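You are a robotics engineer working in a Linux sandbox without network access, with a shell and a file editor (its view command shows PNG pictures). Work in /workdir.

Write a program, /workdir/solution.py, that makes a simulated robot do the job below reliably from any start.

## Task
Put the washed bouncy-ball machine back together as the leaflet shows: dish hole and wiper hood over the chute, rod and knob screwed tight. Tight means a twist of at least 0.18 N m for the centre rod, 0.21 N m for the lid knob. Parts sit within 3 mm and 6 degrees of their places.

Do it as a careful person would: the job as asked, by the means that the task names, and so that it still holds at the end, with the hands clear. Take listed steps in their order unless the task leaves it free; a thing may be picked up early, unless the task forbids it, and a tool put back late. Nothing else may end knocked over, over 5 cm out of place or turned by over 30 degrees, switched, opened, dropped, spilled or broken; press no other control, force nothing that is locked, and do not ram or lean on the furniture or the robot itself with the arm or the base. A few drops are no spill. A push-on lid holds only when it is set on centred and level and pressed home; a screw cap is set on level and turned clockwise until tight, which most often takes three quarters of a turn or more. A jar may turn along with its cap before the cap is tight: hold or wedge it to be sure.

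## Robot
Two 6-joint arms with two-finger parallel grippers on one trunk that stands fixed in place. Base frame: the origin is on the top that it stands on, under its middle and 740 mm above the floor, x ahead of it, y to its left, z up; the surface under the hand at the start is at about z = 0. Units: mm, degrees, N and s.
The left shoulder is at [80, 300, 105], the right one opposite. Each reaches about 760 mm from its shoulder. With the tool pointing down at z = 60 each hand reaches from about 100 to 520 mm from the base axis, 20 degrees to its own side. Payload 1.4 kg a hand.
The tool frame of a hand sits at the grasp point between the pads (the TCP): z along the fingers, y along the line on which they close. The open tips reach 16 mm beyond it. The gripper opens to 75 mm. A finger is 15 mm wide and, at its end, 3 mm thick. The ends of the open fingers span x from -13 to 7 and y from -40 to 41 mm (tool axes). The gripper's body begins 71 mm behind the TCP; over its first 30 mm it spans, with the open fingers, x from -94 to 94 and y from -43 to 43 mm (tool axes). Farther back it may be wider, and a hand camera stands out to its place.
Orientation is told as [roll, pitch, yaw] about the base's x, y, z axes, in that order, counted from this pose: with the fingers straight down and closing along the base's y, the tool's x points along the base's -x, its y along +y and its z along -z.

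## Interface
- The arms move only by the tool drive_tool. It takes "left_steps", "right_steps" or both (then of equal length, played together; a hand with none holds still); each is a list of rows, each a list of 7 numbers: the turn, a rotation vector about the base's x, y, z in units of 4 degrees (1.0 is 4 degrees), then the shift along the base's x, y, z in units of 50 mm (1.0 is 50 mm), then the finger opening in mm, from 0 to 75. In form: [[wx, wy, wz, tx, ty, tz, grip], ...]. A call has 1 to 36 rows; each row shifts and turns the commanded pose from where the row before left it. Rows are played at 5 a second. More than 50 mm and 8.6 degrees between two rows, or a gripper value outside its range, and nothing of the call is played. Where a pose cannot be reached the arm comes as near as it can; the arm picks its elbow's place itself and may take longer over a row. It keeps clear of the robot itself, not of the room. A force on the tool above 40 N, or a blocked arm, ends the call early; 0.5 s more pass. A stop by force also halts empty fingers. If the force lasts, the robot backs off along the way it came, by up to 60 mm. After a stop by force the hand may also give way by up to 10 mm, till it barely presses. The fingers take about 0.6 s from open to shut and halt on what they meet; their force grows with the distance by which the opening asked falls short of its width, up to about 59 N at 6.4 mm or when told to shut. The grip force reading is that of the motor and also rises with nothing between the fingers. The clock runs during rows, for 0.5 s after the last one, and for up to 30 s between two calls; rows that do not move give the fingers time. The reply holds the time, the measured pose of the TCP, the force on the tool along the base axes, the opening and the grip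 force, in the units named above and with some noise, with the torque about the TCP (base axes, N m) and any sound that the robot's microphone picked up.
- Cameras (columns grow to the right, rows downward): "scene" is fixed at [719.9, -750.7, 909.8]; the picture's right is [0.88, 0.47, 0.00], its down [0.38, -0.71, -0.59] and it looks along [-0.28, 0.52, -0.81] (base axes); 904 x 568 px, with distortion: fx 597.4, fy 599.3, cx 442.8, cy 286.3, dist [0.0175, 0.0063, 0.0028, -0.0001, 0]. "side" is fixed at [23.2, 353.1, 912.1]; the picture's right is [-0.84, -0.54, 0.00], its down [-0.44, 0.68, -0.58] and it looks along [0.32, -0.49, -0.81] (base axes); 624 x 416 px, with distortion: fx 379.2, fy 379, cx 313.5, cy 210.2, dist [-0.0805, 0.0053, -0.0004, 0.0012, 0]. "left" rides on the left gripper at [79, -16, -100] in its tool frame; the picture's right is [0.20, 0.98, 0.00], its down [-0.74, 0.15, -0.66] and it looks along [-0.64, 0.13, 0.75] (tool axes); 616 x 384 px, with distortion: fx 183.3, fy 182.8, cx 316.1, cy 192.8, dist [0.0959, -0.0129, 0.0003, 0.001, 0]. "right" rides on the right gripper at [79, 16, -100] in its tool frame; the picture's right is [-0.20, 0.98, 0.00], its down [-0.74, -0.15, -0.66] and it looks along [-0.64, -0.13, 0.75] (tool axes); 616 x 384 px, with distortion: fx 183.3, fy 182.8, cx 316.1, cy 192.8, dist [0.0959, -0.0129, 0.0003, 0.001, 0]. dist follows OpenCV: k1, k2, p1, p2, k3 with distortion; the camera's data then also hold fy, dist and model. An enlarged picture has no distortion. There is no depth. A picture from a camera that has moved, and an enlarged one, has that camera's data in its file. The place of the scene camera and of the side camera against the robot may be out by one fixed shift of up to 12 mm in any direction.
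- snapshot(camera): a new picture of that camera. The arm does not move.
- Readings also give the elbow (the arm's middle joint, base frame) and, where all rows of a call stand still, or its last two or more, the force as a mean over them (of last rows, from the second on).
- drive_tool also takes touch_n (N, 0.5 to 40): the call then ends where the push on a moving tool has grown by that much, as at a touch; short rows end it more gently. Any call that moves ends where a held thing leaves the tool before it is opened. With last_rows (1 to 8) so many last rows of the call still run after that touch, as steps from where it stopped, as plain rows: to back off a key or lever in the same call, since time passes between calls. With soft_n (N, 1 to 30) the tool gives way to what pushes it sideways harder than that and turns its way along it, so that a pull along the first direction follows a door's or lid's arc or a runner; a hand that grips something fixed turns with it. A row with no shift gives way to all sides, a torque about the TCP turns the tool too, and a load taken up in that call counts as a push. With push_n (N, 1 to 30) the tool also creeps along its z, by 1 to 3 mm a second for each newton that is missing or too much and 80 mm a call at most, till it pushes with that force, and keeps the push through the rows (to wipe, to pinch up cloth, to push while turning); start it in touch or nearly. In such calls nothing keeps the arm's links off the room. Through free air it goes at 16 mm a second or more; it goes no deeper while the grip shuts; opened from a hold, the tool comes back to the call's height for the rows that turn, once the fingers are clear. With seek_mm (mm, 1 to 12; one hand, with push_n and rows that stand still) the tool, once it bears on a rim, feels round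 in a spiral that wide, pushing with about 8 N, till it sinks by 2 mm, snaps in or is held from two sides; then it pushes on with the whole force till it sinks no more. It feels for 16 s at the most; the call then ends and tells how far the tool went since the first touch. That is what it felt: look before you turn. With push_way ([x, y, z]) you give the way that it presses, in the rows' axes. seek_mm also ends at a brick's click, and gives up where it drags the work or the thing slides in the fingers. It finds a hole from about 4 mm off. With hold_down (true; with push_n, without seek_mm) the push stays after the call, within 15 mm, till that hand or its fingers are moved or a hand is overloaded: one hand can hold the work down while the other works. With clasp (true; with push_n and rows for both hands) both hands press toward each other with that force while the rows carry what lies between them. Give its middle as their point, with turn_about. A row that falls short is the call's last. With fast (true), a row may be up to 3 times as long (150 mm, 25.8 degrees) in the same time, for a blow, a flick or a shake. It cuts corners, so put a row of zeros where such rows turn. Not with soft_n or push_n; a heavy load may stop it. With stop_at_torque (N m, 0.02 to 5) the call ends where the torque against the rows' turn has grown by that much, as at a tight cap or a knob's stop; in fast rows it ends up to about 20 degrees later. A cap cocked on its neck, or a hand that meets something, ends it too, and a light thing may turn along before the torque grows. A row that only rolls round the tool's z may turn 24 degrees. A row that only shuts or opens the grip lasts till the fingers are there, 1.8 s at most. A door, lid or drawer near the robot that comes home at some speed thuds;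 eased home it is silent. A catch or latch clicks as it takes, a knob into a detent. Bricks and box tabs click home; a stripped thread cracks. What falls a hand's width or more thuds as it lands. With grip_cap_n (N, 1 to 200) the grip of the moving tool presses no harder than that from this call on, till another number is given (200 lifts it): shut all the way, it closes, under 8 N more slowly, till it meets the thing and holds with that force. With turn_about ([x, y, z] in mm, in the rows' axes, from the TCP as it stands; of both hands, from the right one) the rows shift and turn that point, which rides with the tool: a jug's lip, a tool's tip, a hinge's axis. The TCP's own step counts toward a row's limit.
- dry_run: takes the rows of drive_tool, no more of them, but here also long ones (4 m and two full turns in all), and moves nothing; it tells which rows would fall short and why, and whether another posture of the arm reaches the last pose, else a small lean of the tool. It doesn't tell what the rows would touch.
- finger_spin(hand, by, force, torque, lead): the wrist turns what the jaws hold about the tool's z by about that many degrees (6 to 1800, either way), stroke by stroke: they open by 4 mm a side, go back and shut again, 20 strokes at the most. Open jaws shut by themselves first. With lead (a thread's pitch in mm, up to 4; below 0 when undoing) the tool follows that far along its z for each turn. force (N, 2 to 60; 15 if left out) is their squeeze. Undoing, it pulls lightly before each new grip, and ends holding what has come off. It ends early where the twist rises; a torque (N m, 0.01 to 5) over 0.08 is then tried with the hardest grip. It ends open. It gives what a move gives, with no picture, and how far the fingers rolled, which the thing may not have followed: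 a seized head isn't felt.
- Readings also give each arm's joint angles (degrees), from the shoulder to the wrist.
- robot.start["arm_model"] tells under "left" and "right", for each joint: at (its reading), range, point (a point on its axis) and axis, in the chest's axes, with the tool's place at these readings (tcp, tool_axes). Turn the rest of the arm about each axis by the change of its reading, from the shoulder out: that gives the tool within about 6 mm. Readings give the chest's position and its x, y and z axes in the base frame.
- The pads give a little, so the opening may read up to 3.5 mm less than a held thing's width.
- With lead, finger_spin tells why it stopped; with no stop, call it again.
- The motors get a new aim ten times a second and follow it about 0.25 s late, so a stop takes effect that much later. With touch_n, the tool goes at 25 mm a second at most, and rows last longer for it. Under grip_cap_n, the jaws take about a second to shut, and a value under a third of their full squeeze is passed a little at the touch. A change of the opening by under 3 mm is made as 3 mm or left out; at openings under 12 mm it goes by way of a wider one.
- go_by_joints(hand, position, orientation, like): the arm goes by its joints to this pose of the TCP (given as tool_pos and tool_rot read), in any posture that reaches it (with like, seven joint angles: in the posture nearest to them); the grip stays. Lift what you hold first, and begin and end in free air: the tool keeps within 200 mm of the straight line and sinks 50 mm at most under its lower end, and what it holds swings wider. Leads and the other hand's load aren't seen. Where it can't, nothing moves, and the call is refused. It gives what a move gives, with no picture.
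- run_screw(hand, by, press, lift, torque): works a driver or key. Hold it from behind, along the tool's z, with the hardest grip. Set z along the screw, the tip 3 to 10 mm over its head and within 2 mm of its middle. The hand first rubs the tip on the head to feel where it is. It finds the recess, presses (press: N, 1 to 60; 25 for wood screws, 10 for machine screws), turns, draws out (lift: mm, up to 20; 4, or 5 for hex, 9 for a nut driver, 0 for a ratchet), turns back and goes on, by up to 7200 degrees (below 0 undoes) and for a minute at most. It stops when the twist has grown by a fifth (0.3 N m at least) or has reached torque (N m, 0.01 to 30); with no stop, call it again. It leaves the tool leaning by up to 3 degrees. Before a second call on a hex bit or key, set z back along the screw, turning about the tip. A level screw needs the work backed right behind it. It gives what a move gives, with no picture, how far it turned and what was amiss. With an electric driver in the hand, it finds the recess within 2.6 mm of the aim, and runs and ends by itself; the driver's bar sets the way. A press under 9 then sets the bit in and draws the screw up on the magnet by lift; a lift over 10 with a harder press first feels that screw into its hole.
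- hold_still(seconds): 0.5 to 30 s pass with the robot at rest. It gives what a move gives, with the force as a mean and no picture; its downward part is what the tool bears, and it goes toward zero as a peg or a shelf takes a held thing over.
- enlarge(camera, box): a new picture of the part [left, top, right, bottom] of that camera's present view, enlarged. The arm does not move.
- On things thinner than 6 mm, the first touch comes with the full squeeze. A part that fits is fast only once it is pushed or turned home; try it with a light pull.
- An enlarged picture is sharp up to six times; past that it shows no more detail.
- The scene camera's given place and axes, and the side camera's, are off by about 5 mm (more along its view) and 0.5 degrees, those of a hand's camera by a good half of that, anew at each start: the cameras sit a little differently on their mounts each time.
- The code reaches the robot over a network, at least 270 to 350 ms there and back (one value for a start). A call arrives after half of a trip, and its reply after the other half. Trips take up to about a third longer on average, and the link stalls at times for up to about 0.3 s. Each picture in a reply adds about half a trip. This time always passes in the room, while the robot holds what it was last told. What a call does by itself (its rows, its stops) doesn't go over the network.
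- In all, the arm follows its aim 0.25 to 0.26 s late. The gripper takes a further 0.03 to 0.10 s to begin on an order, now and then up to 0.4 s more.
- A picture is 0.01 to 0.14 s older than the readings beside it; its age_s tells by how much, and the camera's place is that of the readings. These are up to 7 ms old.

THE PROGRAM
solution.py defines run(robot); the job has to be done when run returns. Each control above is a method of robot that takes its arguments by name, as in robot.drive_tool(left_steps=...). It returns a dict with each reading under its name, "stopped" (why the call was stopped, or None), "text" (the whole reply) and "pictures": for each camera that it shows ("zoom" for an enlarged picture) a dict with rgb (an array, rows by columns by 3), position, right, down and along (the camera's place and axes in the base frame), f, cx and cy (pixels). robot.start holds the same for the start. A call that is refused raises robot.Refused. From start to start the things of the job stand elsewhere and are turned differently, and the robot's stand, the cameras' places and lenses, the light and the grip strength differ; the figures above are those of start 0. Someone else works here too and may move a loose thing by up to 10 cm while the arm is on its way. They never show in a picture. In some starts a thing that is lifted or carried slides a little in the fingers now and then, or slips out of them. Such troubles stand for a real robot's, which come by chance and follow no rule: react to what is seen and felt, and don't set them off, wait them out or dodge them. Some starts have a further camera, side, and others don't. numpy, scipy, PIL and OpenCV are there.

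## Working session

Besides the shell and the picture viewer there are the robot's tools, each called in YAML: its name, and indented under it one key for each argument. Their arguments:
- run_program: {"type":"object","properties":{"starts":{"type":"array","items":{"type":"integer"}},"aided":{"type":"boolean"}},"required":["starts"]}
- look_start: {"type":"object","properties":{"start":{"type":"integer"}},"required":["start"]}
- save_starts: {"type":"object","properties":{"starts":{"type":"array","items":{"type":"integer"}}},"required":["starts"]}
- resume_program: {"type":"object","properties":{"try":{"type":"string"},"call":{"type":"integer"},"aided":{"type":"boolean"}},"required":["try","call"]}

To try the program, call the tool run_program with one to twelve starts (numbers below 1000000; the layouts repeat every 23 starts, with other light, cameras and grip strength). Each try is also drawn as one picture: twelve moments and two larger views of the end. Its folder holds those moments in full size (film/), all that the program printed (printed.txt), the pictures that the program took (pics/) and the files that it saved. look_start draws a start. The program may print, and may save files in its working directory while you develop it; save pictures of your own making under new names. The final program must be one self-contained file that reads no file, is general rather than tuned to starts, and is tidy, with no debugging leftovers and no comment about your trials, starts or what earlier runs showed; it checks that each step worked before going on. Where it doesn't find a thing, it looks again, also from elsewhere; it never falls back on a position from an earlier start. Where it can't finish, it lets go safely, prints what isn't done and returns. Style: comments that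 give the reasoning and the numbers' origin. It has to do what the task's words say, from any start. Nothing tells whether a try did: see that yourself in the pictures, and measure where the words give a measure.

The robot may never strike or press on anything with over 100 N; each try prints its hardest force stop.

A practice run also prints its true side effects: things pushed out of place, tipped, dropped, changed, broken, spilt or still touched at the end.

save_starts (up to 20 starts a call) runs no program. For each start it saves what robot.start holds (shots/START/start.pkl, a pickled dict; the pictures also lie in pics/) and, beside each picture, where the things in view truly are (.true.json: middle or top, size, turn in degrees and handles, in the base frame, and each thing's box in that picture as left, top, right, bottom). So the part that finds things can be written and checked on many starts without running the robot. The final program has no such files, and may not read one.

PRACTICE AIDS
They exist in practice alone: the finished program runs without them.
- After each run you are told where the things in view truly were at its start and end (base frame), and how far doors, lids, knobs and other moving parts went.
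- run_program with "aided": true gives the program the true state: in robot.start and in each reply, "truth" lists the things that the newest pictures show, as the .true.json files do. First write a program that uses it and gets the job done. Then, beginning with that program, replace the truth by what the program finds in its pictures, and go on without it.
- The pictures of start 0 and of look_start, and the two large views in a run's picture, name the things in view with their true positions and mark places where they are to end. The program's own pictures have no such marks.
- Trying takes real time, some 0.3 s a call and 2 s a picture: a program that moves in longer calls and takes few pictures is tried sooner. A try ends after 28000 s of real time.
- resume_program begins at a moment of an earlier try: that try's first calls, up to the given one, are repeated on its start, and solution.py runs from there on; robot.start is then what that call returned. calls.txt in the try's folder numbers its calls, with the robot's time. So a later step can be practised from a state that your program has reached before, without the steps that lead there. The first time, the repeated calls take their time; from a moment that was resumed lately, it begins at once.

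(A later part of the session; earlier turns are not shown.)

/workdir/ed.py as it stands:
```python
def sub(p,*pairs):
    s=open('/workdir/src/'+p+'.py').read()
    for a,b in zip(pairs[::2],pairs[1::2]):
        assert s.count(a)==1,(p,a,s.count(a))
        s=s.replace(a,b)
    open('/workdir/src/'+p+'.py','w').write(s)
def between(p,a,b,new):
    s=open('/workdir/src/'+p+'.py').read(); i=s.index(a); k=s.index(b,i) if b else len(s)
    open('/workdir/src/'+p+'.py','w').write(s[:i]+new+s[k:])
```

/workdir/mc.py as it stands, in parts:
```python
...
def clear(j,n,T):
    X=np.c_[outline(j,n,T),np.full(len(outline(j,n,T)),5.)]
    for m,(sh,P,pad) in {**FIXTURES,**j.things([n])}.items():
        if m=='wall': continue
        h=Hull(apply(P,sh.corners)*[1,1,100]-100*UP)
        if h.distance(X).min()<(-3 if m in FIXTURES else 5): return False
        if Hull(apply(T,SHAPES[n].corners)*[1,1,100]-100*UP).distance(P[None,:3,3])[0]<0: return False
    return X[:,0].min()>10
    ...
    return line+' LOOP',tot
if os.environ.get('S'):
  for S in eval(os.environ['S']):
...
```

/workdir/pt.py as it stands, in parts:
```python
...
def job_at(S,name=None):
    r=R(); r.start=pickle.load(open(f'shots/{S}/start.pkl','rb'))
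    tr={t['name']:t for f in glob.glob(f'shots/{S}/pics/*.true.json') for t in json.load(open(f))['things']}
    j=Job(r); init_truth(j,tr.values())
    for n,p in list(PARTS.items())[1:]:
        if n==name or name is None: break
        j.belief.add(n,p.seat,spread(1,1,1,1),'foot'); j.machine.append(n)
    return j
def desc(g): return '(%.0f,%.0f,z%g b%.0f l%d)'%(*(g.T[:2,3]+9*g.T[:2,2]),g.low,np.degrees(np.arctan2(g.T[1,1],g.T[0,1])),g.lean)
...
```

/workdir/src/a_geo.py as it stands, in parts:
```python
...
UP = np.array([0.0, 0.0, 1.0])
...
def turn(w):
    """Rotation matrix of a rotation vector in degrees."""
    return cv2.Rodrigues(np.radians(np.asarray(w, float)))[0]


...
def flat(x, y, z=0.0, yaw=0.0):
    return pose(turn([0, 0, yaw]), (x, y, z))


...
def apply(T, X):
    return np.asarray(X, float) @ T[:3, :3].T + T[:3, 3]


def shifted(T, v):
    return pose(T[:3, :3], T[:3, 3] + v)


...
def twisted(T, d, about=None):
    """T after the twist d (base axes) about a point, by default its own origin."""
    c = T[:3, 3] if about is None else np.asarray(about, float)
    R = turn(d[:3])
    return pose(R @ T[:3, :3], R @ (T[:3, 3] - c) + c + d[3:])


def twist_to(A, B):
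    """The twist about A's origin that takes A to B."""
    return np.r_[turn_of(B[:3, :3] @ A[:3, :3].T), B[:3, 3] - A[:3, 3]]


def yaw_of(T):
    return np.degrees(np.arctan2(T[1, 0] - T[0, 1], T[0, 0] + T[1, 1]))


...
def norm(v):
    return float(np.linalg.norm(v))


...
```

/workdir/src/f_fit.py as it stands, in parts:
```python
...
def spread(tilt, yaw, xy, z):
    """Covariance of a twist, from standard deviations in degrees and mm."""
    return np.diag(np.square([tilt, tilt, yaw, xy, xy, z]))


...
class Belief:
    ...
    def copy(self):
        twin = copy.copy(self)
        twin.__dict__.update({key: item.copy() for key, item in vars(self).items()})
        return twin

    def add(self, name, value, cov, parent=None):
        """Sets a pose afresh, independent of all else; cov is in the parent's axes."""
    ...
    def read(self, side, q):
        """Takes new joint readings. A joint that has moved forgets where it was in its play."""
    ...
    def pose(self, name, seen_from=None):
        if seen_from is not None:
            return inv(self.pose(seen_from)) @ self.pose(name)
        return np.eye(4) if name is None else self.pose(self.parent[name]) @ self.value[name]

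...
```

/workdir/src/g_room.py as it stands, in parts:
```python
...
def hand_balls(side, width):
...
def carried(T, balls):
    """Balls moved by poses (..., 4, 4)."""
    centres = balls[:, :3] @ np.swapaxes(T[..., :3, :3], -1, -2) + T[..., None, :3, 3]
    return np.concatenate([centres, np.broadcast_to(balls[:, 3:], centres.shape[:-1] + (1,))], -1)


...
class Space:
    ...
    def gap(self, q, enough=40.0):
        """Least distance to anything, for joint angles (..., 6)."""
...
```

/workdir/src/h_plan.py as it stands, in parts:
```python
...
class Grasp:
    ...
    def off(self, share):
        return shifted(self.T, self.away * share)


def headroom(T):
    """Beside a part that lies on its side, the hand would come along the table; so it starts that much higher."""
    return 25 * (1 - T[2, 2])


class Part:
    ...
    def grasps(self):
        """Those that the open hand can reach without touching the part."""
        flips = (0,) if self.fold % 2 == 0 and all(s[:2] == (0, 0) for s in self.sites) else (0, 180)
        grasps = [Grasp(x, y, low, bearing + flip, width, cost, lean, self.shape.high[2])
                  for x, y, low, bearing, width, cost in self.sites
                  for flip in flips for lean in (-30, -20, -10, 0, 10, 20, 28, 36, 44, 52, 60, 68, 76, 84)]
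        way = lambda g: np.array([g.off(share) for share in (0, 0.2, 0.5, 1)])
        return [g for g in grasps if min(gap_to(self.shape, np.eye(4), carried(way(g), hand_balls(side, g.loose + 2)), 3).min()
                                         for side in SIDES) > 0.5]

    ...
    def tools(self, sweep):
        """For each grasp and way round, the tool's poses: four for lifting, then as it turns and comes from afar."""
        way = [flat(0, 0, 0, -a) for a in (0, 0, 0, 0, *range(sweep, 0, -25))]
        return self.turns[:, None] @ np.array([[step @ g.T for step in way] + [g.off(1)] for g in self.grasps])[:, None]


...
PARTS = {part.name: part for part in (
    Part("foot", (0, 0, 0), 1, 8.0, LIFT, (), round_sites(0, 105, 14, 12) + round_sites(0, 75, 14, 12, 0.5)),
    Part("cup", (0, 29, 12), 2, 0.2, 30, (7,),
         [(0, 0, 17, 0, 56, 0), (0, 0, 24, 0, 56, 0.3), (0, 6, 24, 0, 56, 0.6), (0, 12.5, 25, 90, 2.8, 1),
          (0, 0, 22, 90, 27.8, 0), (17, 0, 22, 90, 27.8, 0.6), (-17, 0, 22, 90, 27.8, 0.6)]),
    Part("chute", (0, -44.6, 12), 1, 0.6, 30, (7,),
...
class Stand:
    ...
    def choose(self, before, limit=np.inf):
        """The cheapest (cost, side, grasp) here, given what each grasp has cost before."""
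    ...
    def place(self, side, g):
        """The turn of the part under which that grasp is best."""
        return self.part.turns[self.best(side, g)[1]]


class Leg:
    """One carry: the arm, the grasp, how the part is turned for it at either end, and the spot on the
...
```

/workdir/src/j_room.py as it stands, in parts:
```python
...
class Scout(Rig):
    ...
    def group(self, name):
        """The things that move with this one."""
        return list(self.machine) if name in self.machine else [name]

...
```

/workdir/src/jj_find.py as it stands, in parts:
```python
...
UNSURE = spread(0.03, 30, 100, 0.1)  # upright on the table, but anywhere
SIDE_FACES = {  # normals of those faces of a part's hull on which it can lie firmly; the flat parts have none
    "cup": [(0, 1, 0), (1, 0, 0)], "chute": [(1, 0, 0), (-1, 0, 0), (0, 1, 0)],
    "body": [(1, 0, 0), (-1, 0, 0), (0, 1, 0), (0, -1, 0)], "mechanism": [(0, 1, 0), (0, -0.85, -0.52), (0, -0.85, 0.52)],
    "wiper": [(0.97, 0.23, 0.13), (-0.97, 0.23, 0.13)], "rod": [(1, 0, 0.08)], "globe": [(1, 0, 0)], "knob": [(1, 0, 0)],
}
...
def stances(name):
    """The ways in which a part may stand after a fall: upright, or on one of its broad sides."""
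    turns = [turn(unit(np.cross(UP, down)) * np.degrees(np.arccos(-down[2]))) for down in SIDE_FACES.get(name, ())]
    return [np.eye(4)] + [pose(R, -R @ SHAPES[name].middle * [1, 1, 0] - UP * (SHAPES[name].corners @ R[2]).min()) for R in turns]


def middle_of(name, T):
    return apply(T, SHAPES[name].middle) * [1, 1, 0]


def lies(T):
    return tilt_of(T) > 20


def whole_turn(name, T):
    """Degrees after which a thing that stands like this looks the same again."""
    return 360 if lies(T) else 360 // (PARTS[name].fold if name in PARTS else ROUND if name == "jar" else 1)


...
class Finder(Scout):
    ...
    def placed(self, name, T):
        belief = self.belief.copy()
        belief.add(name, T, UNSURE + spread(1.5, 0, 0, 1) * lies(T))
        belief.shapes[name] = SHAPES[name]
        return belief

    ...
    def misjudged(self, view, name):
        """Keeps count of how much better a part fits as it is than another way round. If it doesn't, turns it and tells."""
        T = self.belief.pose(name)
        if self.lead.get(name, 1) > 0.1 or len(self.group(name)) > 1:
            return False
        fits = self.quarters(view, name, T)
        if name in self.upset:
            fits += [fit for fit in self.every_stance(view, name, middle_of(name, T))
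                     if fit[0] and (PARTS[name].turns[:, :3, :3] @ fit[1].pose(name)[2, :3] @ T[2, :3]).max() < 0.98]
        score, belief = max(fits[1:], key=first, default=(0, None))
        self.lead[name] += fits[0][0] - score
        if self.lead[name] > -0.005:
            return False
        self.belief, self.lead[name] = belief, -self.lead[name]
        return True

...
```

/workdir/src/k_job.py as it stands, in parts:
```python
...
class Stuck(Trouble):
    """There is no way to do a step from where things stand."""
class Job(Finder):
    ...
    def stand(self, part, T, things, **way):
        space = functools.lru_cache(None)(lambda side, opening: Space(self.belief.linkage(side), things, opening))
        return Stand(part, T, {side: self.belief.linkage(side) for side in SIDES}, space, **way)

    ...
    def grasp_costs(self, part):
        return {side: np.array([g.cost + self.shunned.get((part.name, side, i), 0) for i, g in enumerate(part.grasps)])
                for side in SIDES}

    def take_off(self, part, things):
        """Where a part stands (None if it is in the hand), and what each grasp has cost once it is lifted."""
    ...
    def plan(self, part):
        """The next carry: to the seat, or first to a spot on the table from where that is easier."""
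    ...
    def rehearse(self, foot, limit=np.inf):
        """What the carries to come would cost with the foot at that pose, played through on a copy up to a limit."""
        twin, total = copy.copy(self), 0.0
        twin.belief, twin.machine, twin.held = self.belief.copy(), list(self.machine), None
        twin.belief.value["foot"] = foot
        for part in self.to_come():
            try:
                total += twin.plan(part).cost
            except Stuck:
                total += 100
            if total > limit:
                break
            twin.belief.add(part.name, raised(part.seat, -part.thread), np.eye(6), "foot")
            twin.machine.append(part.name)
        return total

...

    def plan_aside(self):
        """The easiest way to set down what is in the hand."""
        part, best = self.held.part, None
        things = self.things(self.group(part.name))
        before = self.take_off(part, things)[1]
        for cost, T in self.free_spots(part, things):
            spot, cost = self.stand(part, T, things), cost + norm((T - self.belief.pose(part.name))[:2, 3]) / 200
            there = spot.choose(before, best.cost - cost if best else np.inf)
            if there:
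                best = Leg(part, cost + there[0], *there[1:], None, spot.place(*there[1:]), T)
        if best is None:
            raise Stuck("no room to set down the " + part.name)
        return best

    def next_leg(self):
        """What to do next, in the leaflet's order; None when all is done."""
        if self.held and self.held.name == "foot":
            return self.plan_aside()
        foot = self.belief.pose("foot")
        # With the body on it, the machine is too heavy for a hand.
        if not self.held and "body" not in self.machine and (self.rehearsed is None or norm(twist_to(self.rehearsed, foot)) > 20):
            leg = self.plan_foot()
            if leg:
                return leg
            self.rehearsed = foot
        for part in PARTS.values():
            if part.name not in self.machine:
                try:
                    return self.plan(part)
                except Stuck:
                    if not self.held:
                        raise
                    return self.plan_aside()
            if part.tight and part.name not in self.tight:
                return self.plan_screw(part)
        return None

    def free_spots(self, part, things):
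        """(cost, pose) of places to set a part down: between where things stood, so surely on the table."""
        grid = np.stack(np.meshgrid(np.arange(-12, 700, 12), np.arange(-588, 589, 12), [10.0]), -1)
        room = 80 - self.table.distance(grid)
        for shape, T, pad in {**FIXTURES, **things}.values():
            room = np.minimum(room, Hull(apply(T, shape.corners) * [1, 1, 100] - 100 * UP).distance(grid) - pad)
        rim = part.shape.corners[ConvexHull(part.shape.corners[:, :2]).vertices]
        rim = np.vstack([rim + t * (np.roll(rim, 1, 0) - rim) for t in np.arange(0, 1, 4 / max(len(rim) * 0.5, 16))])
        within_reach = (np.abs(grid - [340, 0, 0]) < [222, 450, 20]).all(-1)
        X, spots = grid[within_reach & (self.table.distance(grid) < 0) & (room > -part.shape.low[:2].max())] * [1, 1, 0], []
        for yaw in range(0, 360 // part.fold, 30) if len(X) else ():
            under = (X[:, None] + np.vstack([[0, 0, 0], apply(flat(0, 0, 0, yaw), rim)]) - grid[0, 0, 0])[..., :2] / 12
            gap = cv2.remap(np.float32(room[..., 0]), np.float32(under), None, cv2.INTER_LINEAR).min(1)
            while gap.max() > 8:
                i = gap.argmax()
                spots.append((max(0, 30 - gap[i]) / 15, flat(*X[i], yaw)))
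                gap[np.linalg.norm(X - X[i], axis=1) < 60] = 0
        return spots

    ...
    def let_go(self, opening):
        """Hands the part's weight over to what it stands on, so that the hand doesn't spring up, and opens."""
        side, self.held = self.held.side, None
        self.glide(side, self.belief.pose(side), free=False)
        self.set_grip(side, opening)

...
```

```bash
cd /workdir; cat > lie.py <<'E'
exec(open('mc.py').read().split("if os.environ.get('S')")[0])
rng=np.random.default_rng(1)
for n in eval(os.environ['P']):
    for k,St in list(enumerate(stances(n)))[1:]:
        line=''; t0=time.process_time()
        for S in eval(os.environ.get('S','(0,3,7,12,16,20)')):
            j=job_at(S,n); j.rehearsed=j.belief.pose('foot'); j.tight=[m for m in j.machine if PARTS[m].tight]; T0=j.belief.pose(n)
            for _ in range(100):
                T=flat(*(T0[:2,3]+rng.normal(size=2)*25),0,rng.uniform(0,360))@St
                if clear(j,n,T): break
            j.belief.value[n]=T
            try:
                leg=j.plan(PARTS[n]); line+=' %s%s/%.0f'%(desc(leg.grasp).split(' ',1)[1][:-1].replace(' ',''),'>' if leg.spot is not None else '',leg.cost)
            except Stuck: line+=' STUCK%d'%S
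        print(n,SIDE_FACES[n][k-1],line,'%.0fs'%(time.process_time()-t0),flush=True)
E
(P="['cup','chute','wiper','rod']" timeout 560 python3 - < lie.py > /tmp/a.txt 2>&1 &  P="['body','mechanism','globe','knob']" timeout 560 python3 - < lie.py > /tmp/b.txt 2>&1; wait); cat /tmp/a.txt /tmp/b.txt
```

```text
Traceback (most recent call last):
  File "<stdin>", line 7, in <module>
  File "<string>", line 8, in job_at
  File "<string>", line 1817, in __init__
  File "<string>", line 1546, in __init__
  File "<string>", line 1291, in __init__
  File "<string>", line 1135, in __init__
  File "<string>", line 1148, in take
  File "<string>", line 405, in make_fingers
  File "<string>", line 210, in __init__
TypeError: 'str' object is not callable
Traceback (most recent call last):
  File "<stdin>", line 7, in <module>
  File "<string>", line 8, in job_at
  File "<string>", line 1817, in __init__
  File "<string>", line 1546, in __init__
  File "<string>", line 1291, in __init__
  File "<string>", line 1135, in __init__
  File "<string>", line 1148, in take
  File "<string>", line 405, in make_fingers
  File "<string>", line 210, in __init__
TypeError: 'str' object is not callable
```

```bash
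cd /workdir; sed -i 's/\bline\b/txt/g' lie.py; (P="['cup','chute','wiper','rod']" timeout 560 python3 - < lie.py > /tmp/a.txt 2>&1 &  P="['body','mechanism','globe','knob']" timeout 560 python3 - < lie.py > /tmp/b.txt 2>&1; wait); cat /tmp/a.txt /tmp/b.txt
```

```text
cup (0, 1, 0)  STUCK0 STUCK3 STUCK7 STUCK12 STUCK16 STUCK20 10s
cup (1, 0, 0)  b-90l60/3 b-90l60/6 b-90l-30>/8 STUCK12 STUCK16 STUCK20 8s
chute (1, 0, 0)  STUCK0 STUCK3 STUCK7 STUCK12 STUCK16 STUCK20 6s
chute (-1, 0, 0)  STUCK0 STUCK3 STUCK7 STUCK12 STUCK16 STUCK20 6s
chute (0, 1, 0)  b0l-30/2 STUCK3 STUCK7 b180l60/2 STUCK16 STUCK20 6s
wiper (0.97, 0.23, 0.13)  STUCK0 STUCK3 STUCK7 STUCK12 STUCK16 STUCK20 7s
wiper (-0.97, 0.23, 0.13)  b-90l76/8 STUCK3 STUCK7 STUCK12 STUCK16 STUCK20 7s
rod (1, 0, 0.08)  STUCK0 STUCK3 b0l60/4 b0l60/4 STUCK16 STUCK20 7s
body (1, 0, 0)  b0l60>/10 b90l60>/7 b180l60>/7 b0l60>/8 b0l28>/6 STUCK20 5s
body (-1, 0, 0)  b-90l36>/7 STUCK3 STUCK7 b0l36>/6 STUCK16 b-90l44/2 4s
body (0, 1, 0)  STUCK0 STUCK3 STUCK7 STUCK12 STUCK16 STUCK20 4s
body (0, -1, 0)  b-90l52/2 b0l68/6 b90l10>/6 STUCK12 b90l10>/5 b0l68/4 4s
mechanism (0, 1, 0)  b180l52>/12 STUCK3 STUCK7 STUCK12 STUCK16 STUCK20 6s
mechanism (0, -0.85, -0.52)  b-90l20>/5 b0l52>/9 STUCK7 STUCK12 b90l-30>/8 b90l68/7 5s
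mechanism (0, -0.85, 0.52)  STUCK0 STUCK3 STUCK7 STUCK12 STUCK16 STUCK20 5s
globe (1, 0, 0)  b180l52/3 b0l68/5 b0l52>/9 STUCK12 b180l52/2 b180l52/2 3s
knob (1, 0, 0)  b0l84/6 STUCK3 STUCK7 STUCK12 STUCK16 b0l84/9 5s
```

```bash
cd /workdir; cat > /tmp/t.py <<'E'
exec(open('mc.py').read().split("if os.environ.get('S')")[0])
for n in ['cup','chute','body','mechanism','rod','knob','wiper']:
    p=PARTS[n]
    for k,St in list(enumerate(stances(n)))[1:]:
        tl=St@p.tools(0); out=[]
        for g,G in enumerate(p.grasps):
            H=carried(tl[g,:,0],hand_balls('left',G.wide)); gap=(H[...,2]-H[...,3]).min(-1); i=gap.argmax()
            T=tl[g,i,0]
            if gap[i]>-4 and T[2,2]<-0.3: out.append((-gap[i],desc(G)+'%.0f/%.0f'%(gap[i],np.degrees(np.arctan2(T[2,0],-T[2,2])))))
        print(n,SIDE_FACES[n][k-1],len(out),*[o[1] for o in sorted(out)[:7]])
print(PARTS['cup'].grasps[8].lean,PARTS['cup'].grasps[8].T.round(2))
E
python3 - < /tmp/t.py; sed -n 1,60p src/b_kin.py
```

```text
cup (0, 1, 0) 29 (0,6,z24 b0 l84)13/6 (0,6,z24 b0 l76)12/14 (0,6,z24 b0 l68)12/22 (0,6,z24 b0 l60)12/30 (0,0,z17 b0 l84)7/6 (0,0,z17 b180 l84)7/6 (0,0,z24 b0 l84)7/6
cup (1, 0, 0) 44 (-17,0,z22 b90 l84)38/6 (17,0,z22 b-90 l84)38/6 (-17,0,z22 b90 l76)37/14 (17,0,z22 b-90 l76)37/14 (-17,0,z22 b90 l68)37/22 (17,0,z22 b-90 l68)37/22 (-17,0,z22 b90 l60)37/30
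chute (1, 0, 0) 5 (0,0,z6 b90 l84)12/6 (0,0,z6 b90 l76)11/14 (0,0,z6 b90 l68)11/22 (0,0,z6 b90 l60)11/30 (0,0,z6 b90 l52)5/38
chute (-1, 0, 0) 5 (0,0,z6 b-90 l84)12/6 (0,0,z6 b-90 l76)11/14 (0,0,z6 b-90 l68)11/22 (0,0,z6 b-90 l60)11/30 (0,0,z6 b-90 l52)5/38
chute (0, 1, 0) 21 (0,-10,z17 b180 l84)35/6 (0,-10,z17 b180 l76)34/14 (0,-10,z17 b180 l68)34/22 (0,-10,z17 b180 l60)34/30 (0,-10,z17 b180 l52)28/38 (0,0,z21 b180 l84)25/6 (0,0,z21 b180 l76)24/14
body (1, 0, 0) 5 (0,54,z76 b90 l60)48/30 (0,54,z76 b90 l52)42/38 (0,54,z76 b90 l44)28/46 (0,54,z76 b90 l36)14/54 (0,54,z76 b90 l28)0/62
body (-1, 0, 0) 5 (0,54,z76 b-90 l60)48/30 (0,54,z76 b-90 l52)42/38 (0,54,z76 b-90 l44)28/46 (0,54,z76 b-90 l36)14/54 (0,54,z76 b-90 l28)0/62
body (0, 1, 0) 28 (-54,-25,z82 b180 l52)67/38 (54,-25,z82 b180 l52)67/38 (-54,-25,z82 b180 l44)53/46 (54,-25,z82 b180 l44)53/46 (-54,0,z76 b180 l60)48/30 (54,0,z76 b180 l60)48/30 (-54,0,z76 b180 l52)42/38
body (0, -1, 0) 28 (-54,25,z82 b0 l52)67/38 (54,25,z82 b0 l52)67/38 (-54,25,z82 b0 l44)53/46 (54,25,z82 b0 l44)53/46 (-54,0,z76 b0 l60)48/30 (54,0,z76 b0 l60)48/30 (-54,0,z76 b0 l52)42/38
mechanism (0, 1, 0) 5 (0,1,z24 b180 l84)11/6 (0,1,z24 b180 l76)11/14 (0,1,z24 b180 l68)10/22 (0,1,z24 b180 l60)10/30 (0,1,z24 b180 l52)5/38
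mechanism (0, -0.85, -0.52) 50 (0,1,z24 b0 l60)16/-1 (0,1,z24 b0 l52)15/7 (0,1,z24 b0 l44)15/15 (0,1,z24 b0 l68)15/-9 (0,1,z24 b0 l36)15/23 (0,1,z24 b0 l28)14/31 (0,1,z45.5 b90 l36)14/-36
mechanism (0, -0.85, 0.52) 1 (0,1,z24 b0 l84)4/37
rod (1, 0, 0.08) 16 (0,0,z5 b0 l84)5/11 (0,0,z5 b0 l76)5/19 (0,0,z5 b0 l68)5/27 (0,0,z5 b0 l60)4/35 (0,0,z25 b0 l84)4/11 (0,0,z25 b0 l76)3/19 (0,0,z25 b0 l68)3/27
knob (1, 0, 0) 5 (0,0,z7 b0 l84)8/6 (0,0,z7 b0 l76)8/14 (0,0,z7 b0 l68)8/22 (0,0,z7 b0 l60)7/30 (0,0,z7 b0 l52)2/38
wiper (0.97, 0.23, 0.13) 3 (0,0,z15.5 b90 l84)2/14 (0,0,z15.5 b90 l76)2/22 (0,0,z15.5 b90 l68)2/30
wiper (-0.97, 0.23, 0.13) 3 (0,0,z15.5 b-90 l84)2/14 (0,0,z15.5 b-90 l76)2/22 (0,0,z15.5 b-90 l68)2/30
44 [[-0.   1.   0.  -0. ]
 [ 0.7  0.  -0.7  6.2]
 [-0.7  0.  -0.7 33.4]
 [ 0.   0.   0.   1. ]]


# ---------------------------------------------------------------- arm kinematics
# Link sizes as worked out from robot.start["arm_model"]. The six joints are counted in the
# right arm's sense; the left arm reports its 1st, 5th and 6th joint mirrored.

SIDES = ("left", "right")
BASE = {"left": np.array([60.0, 300.0, 105.0]), "right": np.array([60.0, -300.0, 105.0])}
SHOULDER_OUT, UPPER, FORE, FORE_OFF, WRIST, HAND, TCP_OFF = 20.0, 264.0, 245.0, 60.0, 74.0, 166.3, 44.0
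JOINT_RANGE = {"right": np.array([[-148, -88, 2, -88, -88, -118], [173, 118, 175, 88, 88, 118]], float),
               "left": np.array([[-173, -88, 2, -88, -88, -118], [148, 118, 175, 88, 88, 118]], float)}
SOFT = np.repeat([0.72, 5.73], 3)  # degrees per N m, from the joints' lag against the force readings
TOOL_DOWN = np.diag([-1.0, 1.0, -1.0])


def tool_of(side, reading):
    R = Rotation.from_euler("xyz", reading[side + "_tool_rot"], degrees=True).as_matrix()
    return pose(R @ TOOL_DOWN, reading[side + "_tool_pos"])


def chain(side, q):
    """Frames (7, ..., 4, 4) of the six links, each with its origin on its joint, and of the tool."""
    q = np.radians(np.asarray(q, float))
    steps = ((2, BASE[side]), (1, (SHOULDER_OUT, 0, 0)), (1, (0, 0, UPPER)),
             (1, (-FORE_OFF, 0, FORE)), (0, (0, 0, WRIST)), (2, (0, 0, 0)))
    T, frames = np.eye(4), []
    for k, (axis, place) in enumerate(steps):
        i, j = (axis + 1) % 3, (axis + 2) % 3
        step = np.tile(pose(p=place), q.shape[:-1] + (1, 1))
        step[..., i, i] = step[..., j, j] = np.cos(q[..., k])
        step[..., j, i] = np.sin(q[..., k])
        step[..., i, j] = -step[..., j, i]
        T = T @ step
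        frames.append(T)
    return np.array(frames + [T @ pose(p=(TCP_OFF, 0, HAND))])


def jacobian(side, q):
    """The tool's twist for a degree of each joint."""
    frames = chain(side, q)
    axes = frames[np.arange(6), :3, [2, 1, 1, 1, 0, 2]]
    return np.vstack([axes.T, np.radians(np.cross(axes, frames[6, :3, 3] - frames[:6, :3, 3])).T])


def give(side, q, wrench):
    """Degrees by which the soft joints yield to a torque and force (N m, N) at the TCP."""
    return SOFT * (jacobian(side, q).T @ (wrench * np.repeat([1, np.degrees(1e-3)], 3)))


def gravity(side, q):
    """Rough torque (N m) of the arm's weight on each joint; it only shapes the sag that is learnt."""
    frames = chain(side, q)
    axes = frames[np.arange(6), :3, [2, 1, 1, 1, 0, 2]]
    torque = np.zeros(6)
    for link, at, kg in ((1, (0, 0, 132), 1.4), (2, (-50, 0, 130), 1.0), (3, (-30, 0, 50), 0.45),
                         (4, (0, 0, 10), 0.4), (5, (9, 0, 76), 0.7)):
        moment = np.cross(apply(frames[link], at) - frames[:6, :3, 3], -9.81e-3 * kg * UP)
        torque[:link + 1] += (axes * moment).sum(1)[:link + 1]
    return torque
```

```bash
cd /workdir; cat > /tmp/e.py <<'E'
exec(open('ed.py').read())
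sub('h_plan','''        return shifted(self.T, self.away * share)
''','''        return shifted(self.T, self.away * share)

    def from_below(self, top):
        """The same grasp at the other end of a tube."""
        twin, over = copy.copy(self), pose(turn([0, 180, 0]), top * UP)
        twin.T, twin.away, twin.lean = over @ self.T, over[:3, :3] @ self.away, 180 - self.lean
        return twin
''','for lean in (-30, -20,','for lean in (-84, -30, -20,',
'''        way = lambda g: np.array([g.off(share)''','''        if self.name == "body":  # in case it has fallen over, for it is too wide to be taken from outside
            grasps += [g.from_below(self.shape.high[2]) for g in grasps if g.lean > 30]
        way = lambda g: np.array([g.off(share)''')
between('k_job','    def plan_aside','    def next_leg','''    def plan_spot(self, part, stance, onward=None):
        """The easiest carry to a free spot in that stance, where one of the onward grasps must be possible; or None."""
        things, best = self.things(self.group(part.name)), None
        here, before = self.take_off(part, things)
        for cost, T in self.free_spots(part, things, stance):
            spot, cost = self.stand(part, T, things), cost + norm((T - self.belief.pose(part.name))[:2, 3]) / 200
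            there = spot.choose(before, best.cost - cost if best else np.inf)
            cost += (spot.choose(onward) or [np.inf])[0] if there and onward else 0
            if there and cost + there[0] < (best.cost if best else np.inf):
                best = Leg(part, cost + there[0], *there[1:], here and here.place(*there[1:]), spot.place(*there[1:]), T)
        return best

    def plan_aside(self):
        """The easiest way to set down what is in the hand."""
        for stance in stances(self.held.name):
            leg = self.plan_spot(self.held.part, stance)
            if leg:
                return leg
        raise Stuck("no room to set down the " + self.held.name)

    def plan_raising(self, part):
        """A part that has fallen over is stood up; where no hand can tilt it so, it is first laid another way round."""
        T = self.belief.pose(part.name)
        steep = np.array([0 if 20 <= g.lean <= 60 else np.inf for g in part.grasps])
        leg = self.plan_spot(part, np.eye(4)) or self.plan_spot(
            part, shifted(T, -middle_of(part.name, T)), {side: own + steep for side, own in self.grasp_costs(part).items()})
        if leg is None:
            raise Stuck("no grasp can stand the %s up" % part.name)
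        return leg

''')
sub('k_job','''                try:
                    return self.plan(part)
''','''                try:
                    return self.plan_raising(part) if not self.held and lies(self.belief.pose(part.name)) else self.plan(part)
''','''    def free_spots(self, part, things):''','''    def free_spots(self, part, things, stance=np.eye(4)):''',
'''        rim = part.shape.corners[ConvexHull(part.shape.corners[:, :2]).vertices]
''','''        corners = apply(stance, part.shape.corners)
        rim = corners[ConvexHull(corners[:, :2]).vertices]
''','(room > -part.shape.low[:2].max())]','(room > -corners[:, :2].min(0).max())]','range(0, 360 // part.fold, 30) if','range(0, whole_turn(part.name, stance), 30) if',
'flat(*X[i], yaw)))','flat(*X[i], yaw) @ stance))',
'''        T = self.belief.pose(name)
        self.let_go(leg.grasp.wide)
        self.belief.add(name, flat(*T[:2, 3], 0, yaw_of(T)), spread(0.03, 3, 5, 0.1))
''','''        T = twisted(leg.spot @ leg.put, twist_to(leg.spot @ leg.put, self.belief.pose(name)) * [0, 0, 1, 1, 1, 0])
        self.let_go(leg.grasp.wide)
        self.belief.add(name, T, spread(0.03, 3, 5, 0.1) + ROCKING * lies(T))
''','''            try:
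                total += twin.plan(part).cost
''','''            try:
                total += 0 if lies(twin.belief.pose(part.name)) else twin.plan(part).cost
''')
sub('jj_find','spread(1.5, 0, 0, 1) * lies(T)','ROCKING * lies(T)','''SIDE_FACES = {''','''ROCKING = spread(1.5, 0, 0, 1)  # how a part lies on its side is known less well
SIDE_FACES = {''')
E
python3 - < /tmp/e.py; sed -i 's/leg=j.plan(PARTS\[n\])/leg=j.plan_raising(PARTS[n])/; s/'"'>' if leg.spot is not None else ''"'/'"'~' if lies(leg.spot) else ''"'/' lie.py;  (P="['cup','chute','wiper','rod']" timeout 560 python3 - < lie.py > /tmp/a.txt 2>&1 &  P="['body','mechanism','globe','knob']" timeout 560 python3 - < lie.py > /tmp/b.txt 2>&1; wait); cat /tmp/a.txt /tmp/b.txt
```

```text
cup (0, 1, 0)  b180l-84~/8 STUCK3 b0l68~/6 b0l84~/8 b180l-84~/6 b180l-84~/6 31s
cup (1, 0, 0)  b-90l52/2 b-90l60/10 b90l-30/2 b90l84~/7 b90l76~/4 b-90l84~/10 20s
chute (1, 0, 0)  b-90l-84~/7 b90l76~/7 b90l68~/7 b90l84~/7 STUCK16 b90l76~/8 15s
chute (-1, 0, 0)  b90l-84~/9 b-90l84~/7 b-90l68~/6 b90l-84~/7 STUCK16 STUCK20 14s
chute (0, 1, 0)  b0l-30/2 b180l68~/4 b0l-84~/6 b180l52/3 STUCK16 b180l68~/6 13s
wiper (0.97, 0.23, 0.13)  STUCK0 STUCK3 STUCK7 STUCK12 STUCK16 STUCK20 12s
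wiper (-0.97, 0.23, 0.13)  STUCK0 STUCK3 STUCK7 STUCK12 STUCK16 STUCK20 13s
rod (1, 0, 0.08)  STUCK0 b0l-84~/10 b0l60~/8 b0l60/9 b0l-84~/13 STUCK20 50s
body (1, 0, 0)  b0l60/4 b90l60/2 b180l60/2 b0l60/2 b0l28/1 STUCK20 5s
body (-1, 0, 0)  b-90l36/1 STUCK3 b0l120~/5 b0l44/1 b0l144~/2 b-90l36/1 7s
body (0, 1, 0)  b0l120~/7 STUCK3 STUCK7 STUCK12 STUCK16 STUCK20 9s
body (0, -1, 0)  b90l20/1 b0l68/6 b-90l20/1 b-90l128~/6 b90l-10/1 b0l68/4 5s
mechanism (0, 1, 0)  b180l52/8 STUCK3 b180l68~/9 b0l-84~/9 STUCK16 b0l-84~/9 13s
mechanism (0, -0.85, -0.52)  b-90l20/1 b0l52/4 STUCK7 STUCK12 b90l-30/4 b90l68/11 7s
mechanism (0, -0.85, 0.52)  STUCK0 STUCK3 STUCK7 STUCK12 STUCK16 STUCK20 9s
globe (1, 0, 0)  b180l20/2 b0l20/1 b0l52/2 STUCK12 b180l52/3 b180l44/2 7s
knob (1, 0, 0)  b0l84~/9 STUCK3 b0l-84~/7 b0l-84~/6 b0l-84~/6 b0l-84~/10 48s
```

```bash
cd /workdir; ls; wc -l src/*
```

```text
armdata.py
armdata5844.pkl
armdata5845.pkl
armfit.pkl
armfit.py
armmodel.py
armmodel2.py
calib0.py
cams0.pkl
data0.py
dbg.py
dev.py
dims.json
dims.py
dims1.json
ed.py
findtest.py
fingerfit.py
ins.py
lie.py
mc.py
mk.py
mock.py
old
pics
plantest.py
prog_aided.py
prog_dry.py
prog_fr.py
prog_full.py
prog_head.py
prog_r.py
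prog_screw.py
prog_x.py
pt.py
replay.py
runs
sheet.py
sheet2.py
shots
solution.py
src
st.py
start0
sv.py
tl2.py
tlog.py
truthinit.py
turns.py
view
    84 src/a_geo.py
    97 src/b_kin.py
   136 src/c_shape.py
   105 src/d_parts.py
   100 src/e_view.py
   245 src/f_fit.py
   192 src/g_room.py
   157 src/h_plan.py
   163 src/i_rig.py
   199 src/j_room.py
   332 src/jj_find.py
   561 src/k_job.py
  2371 total
```

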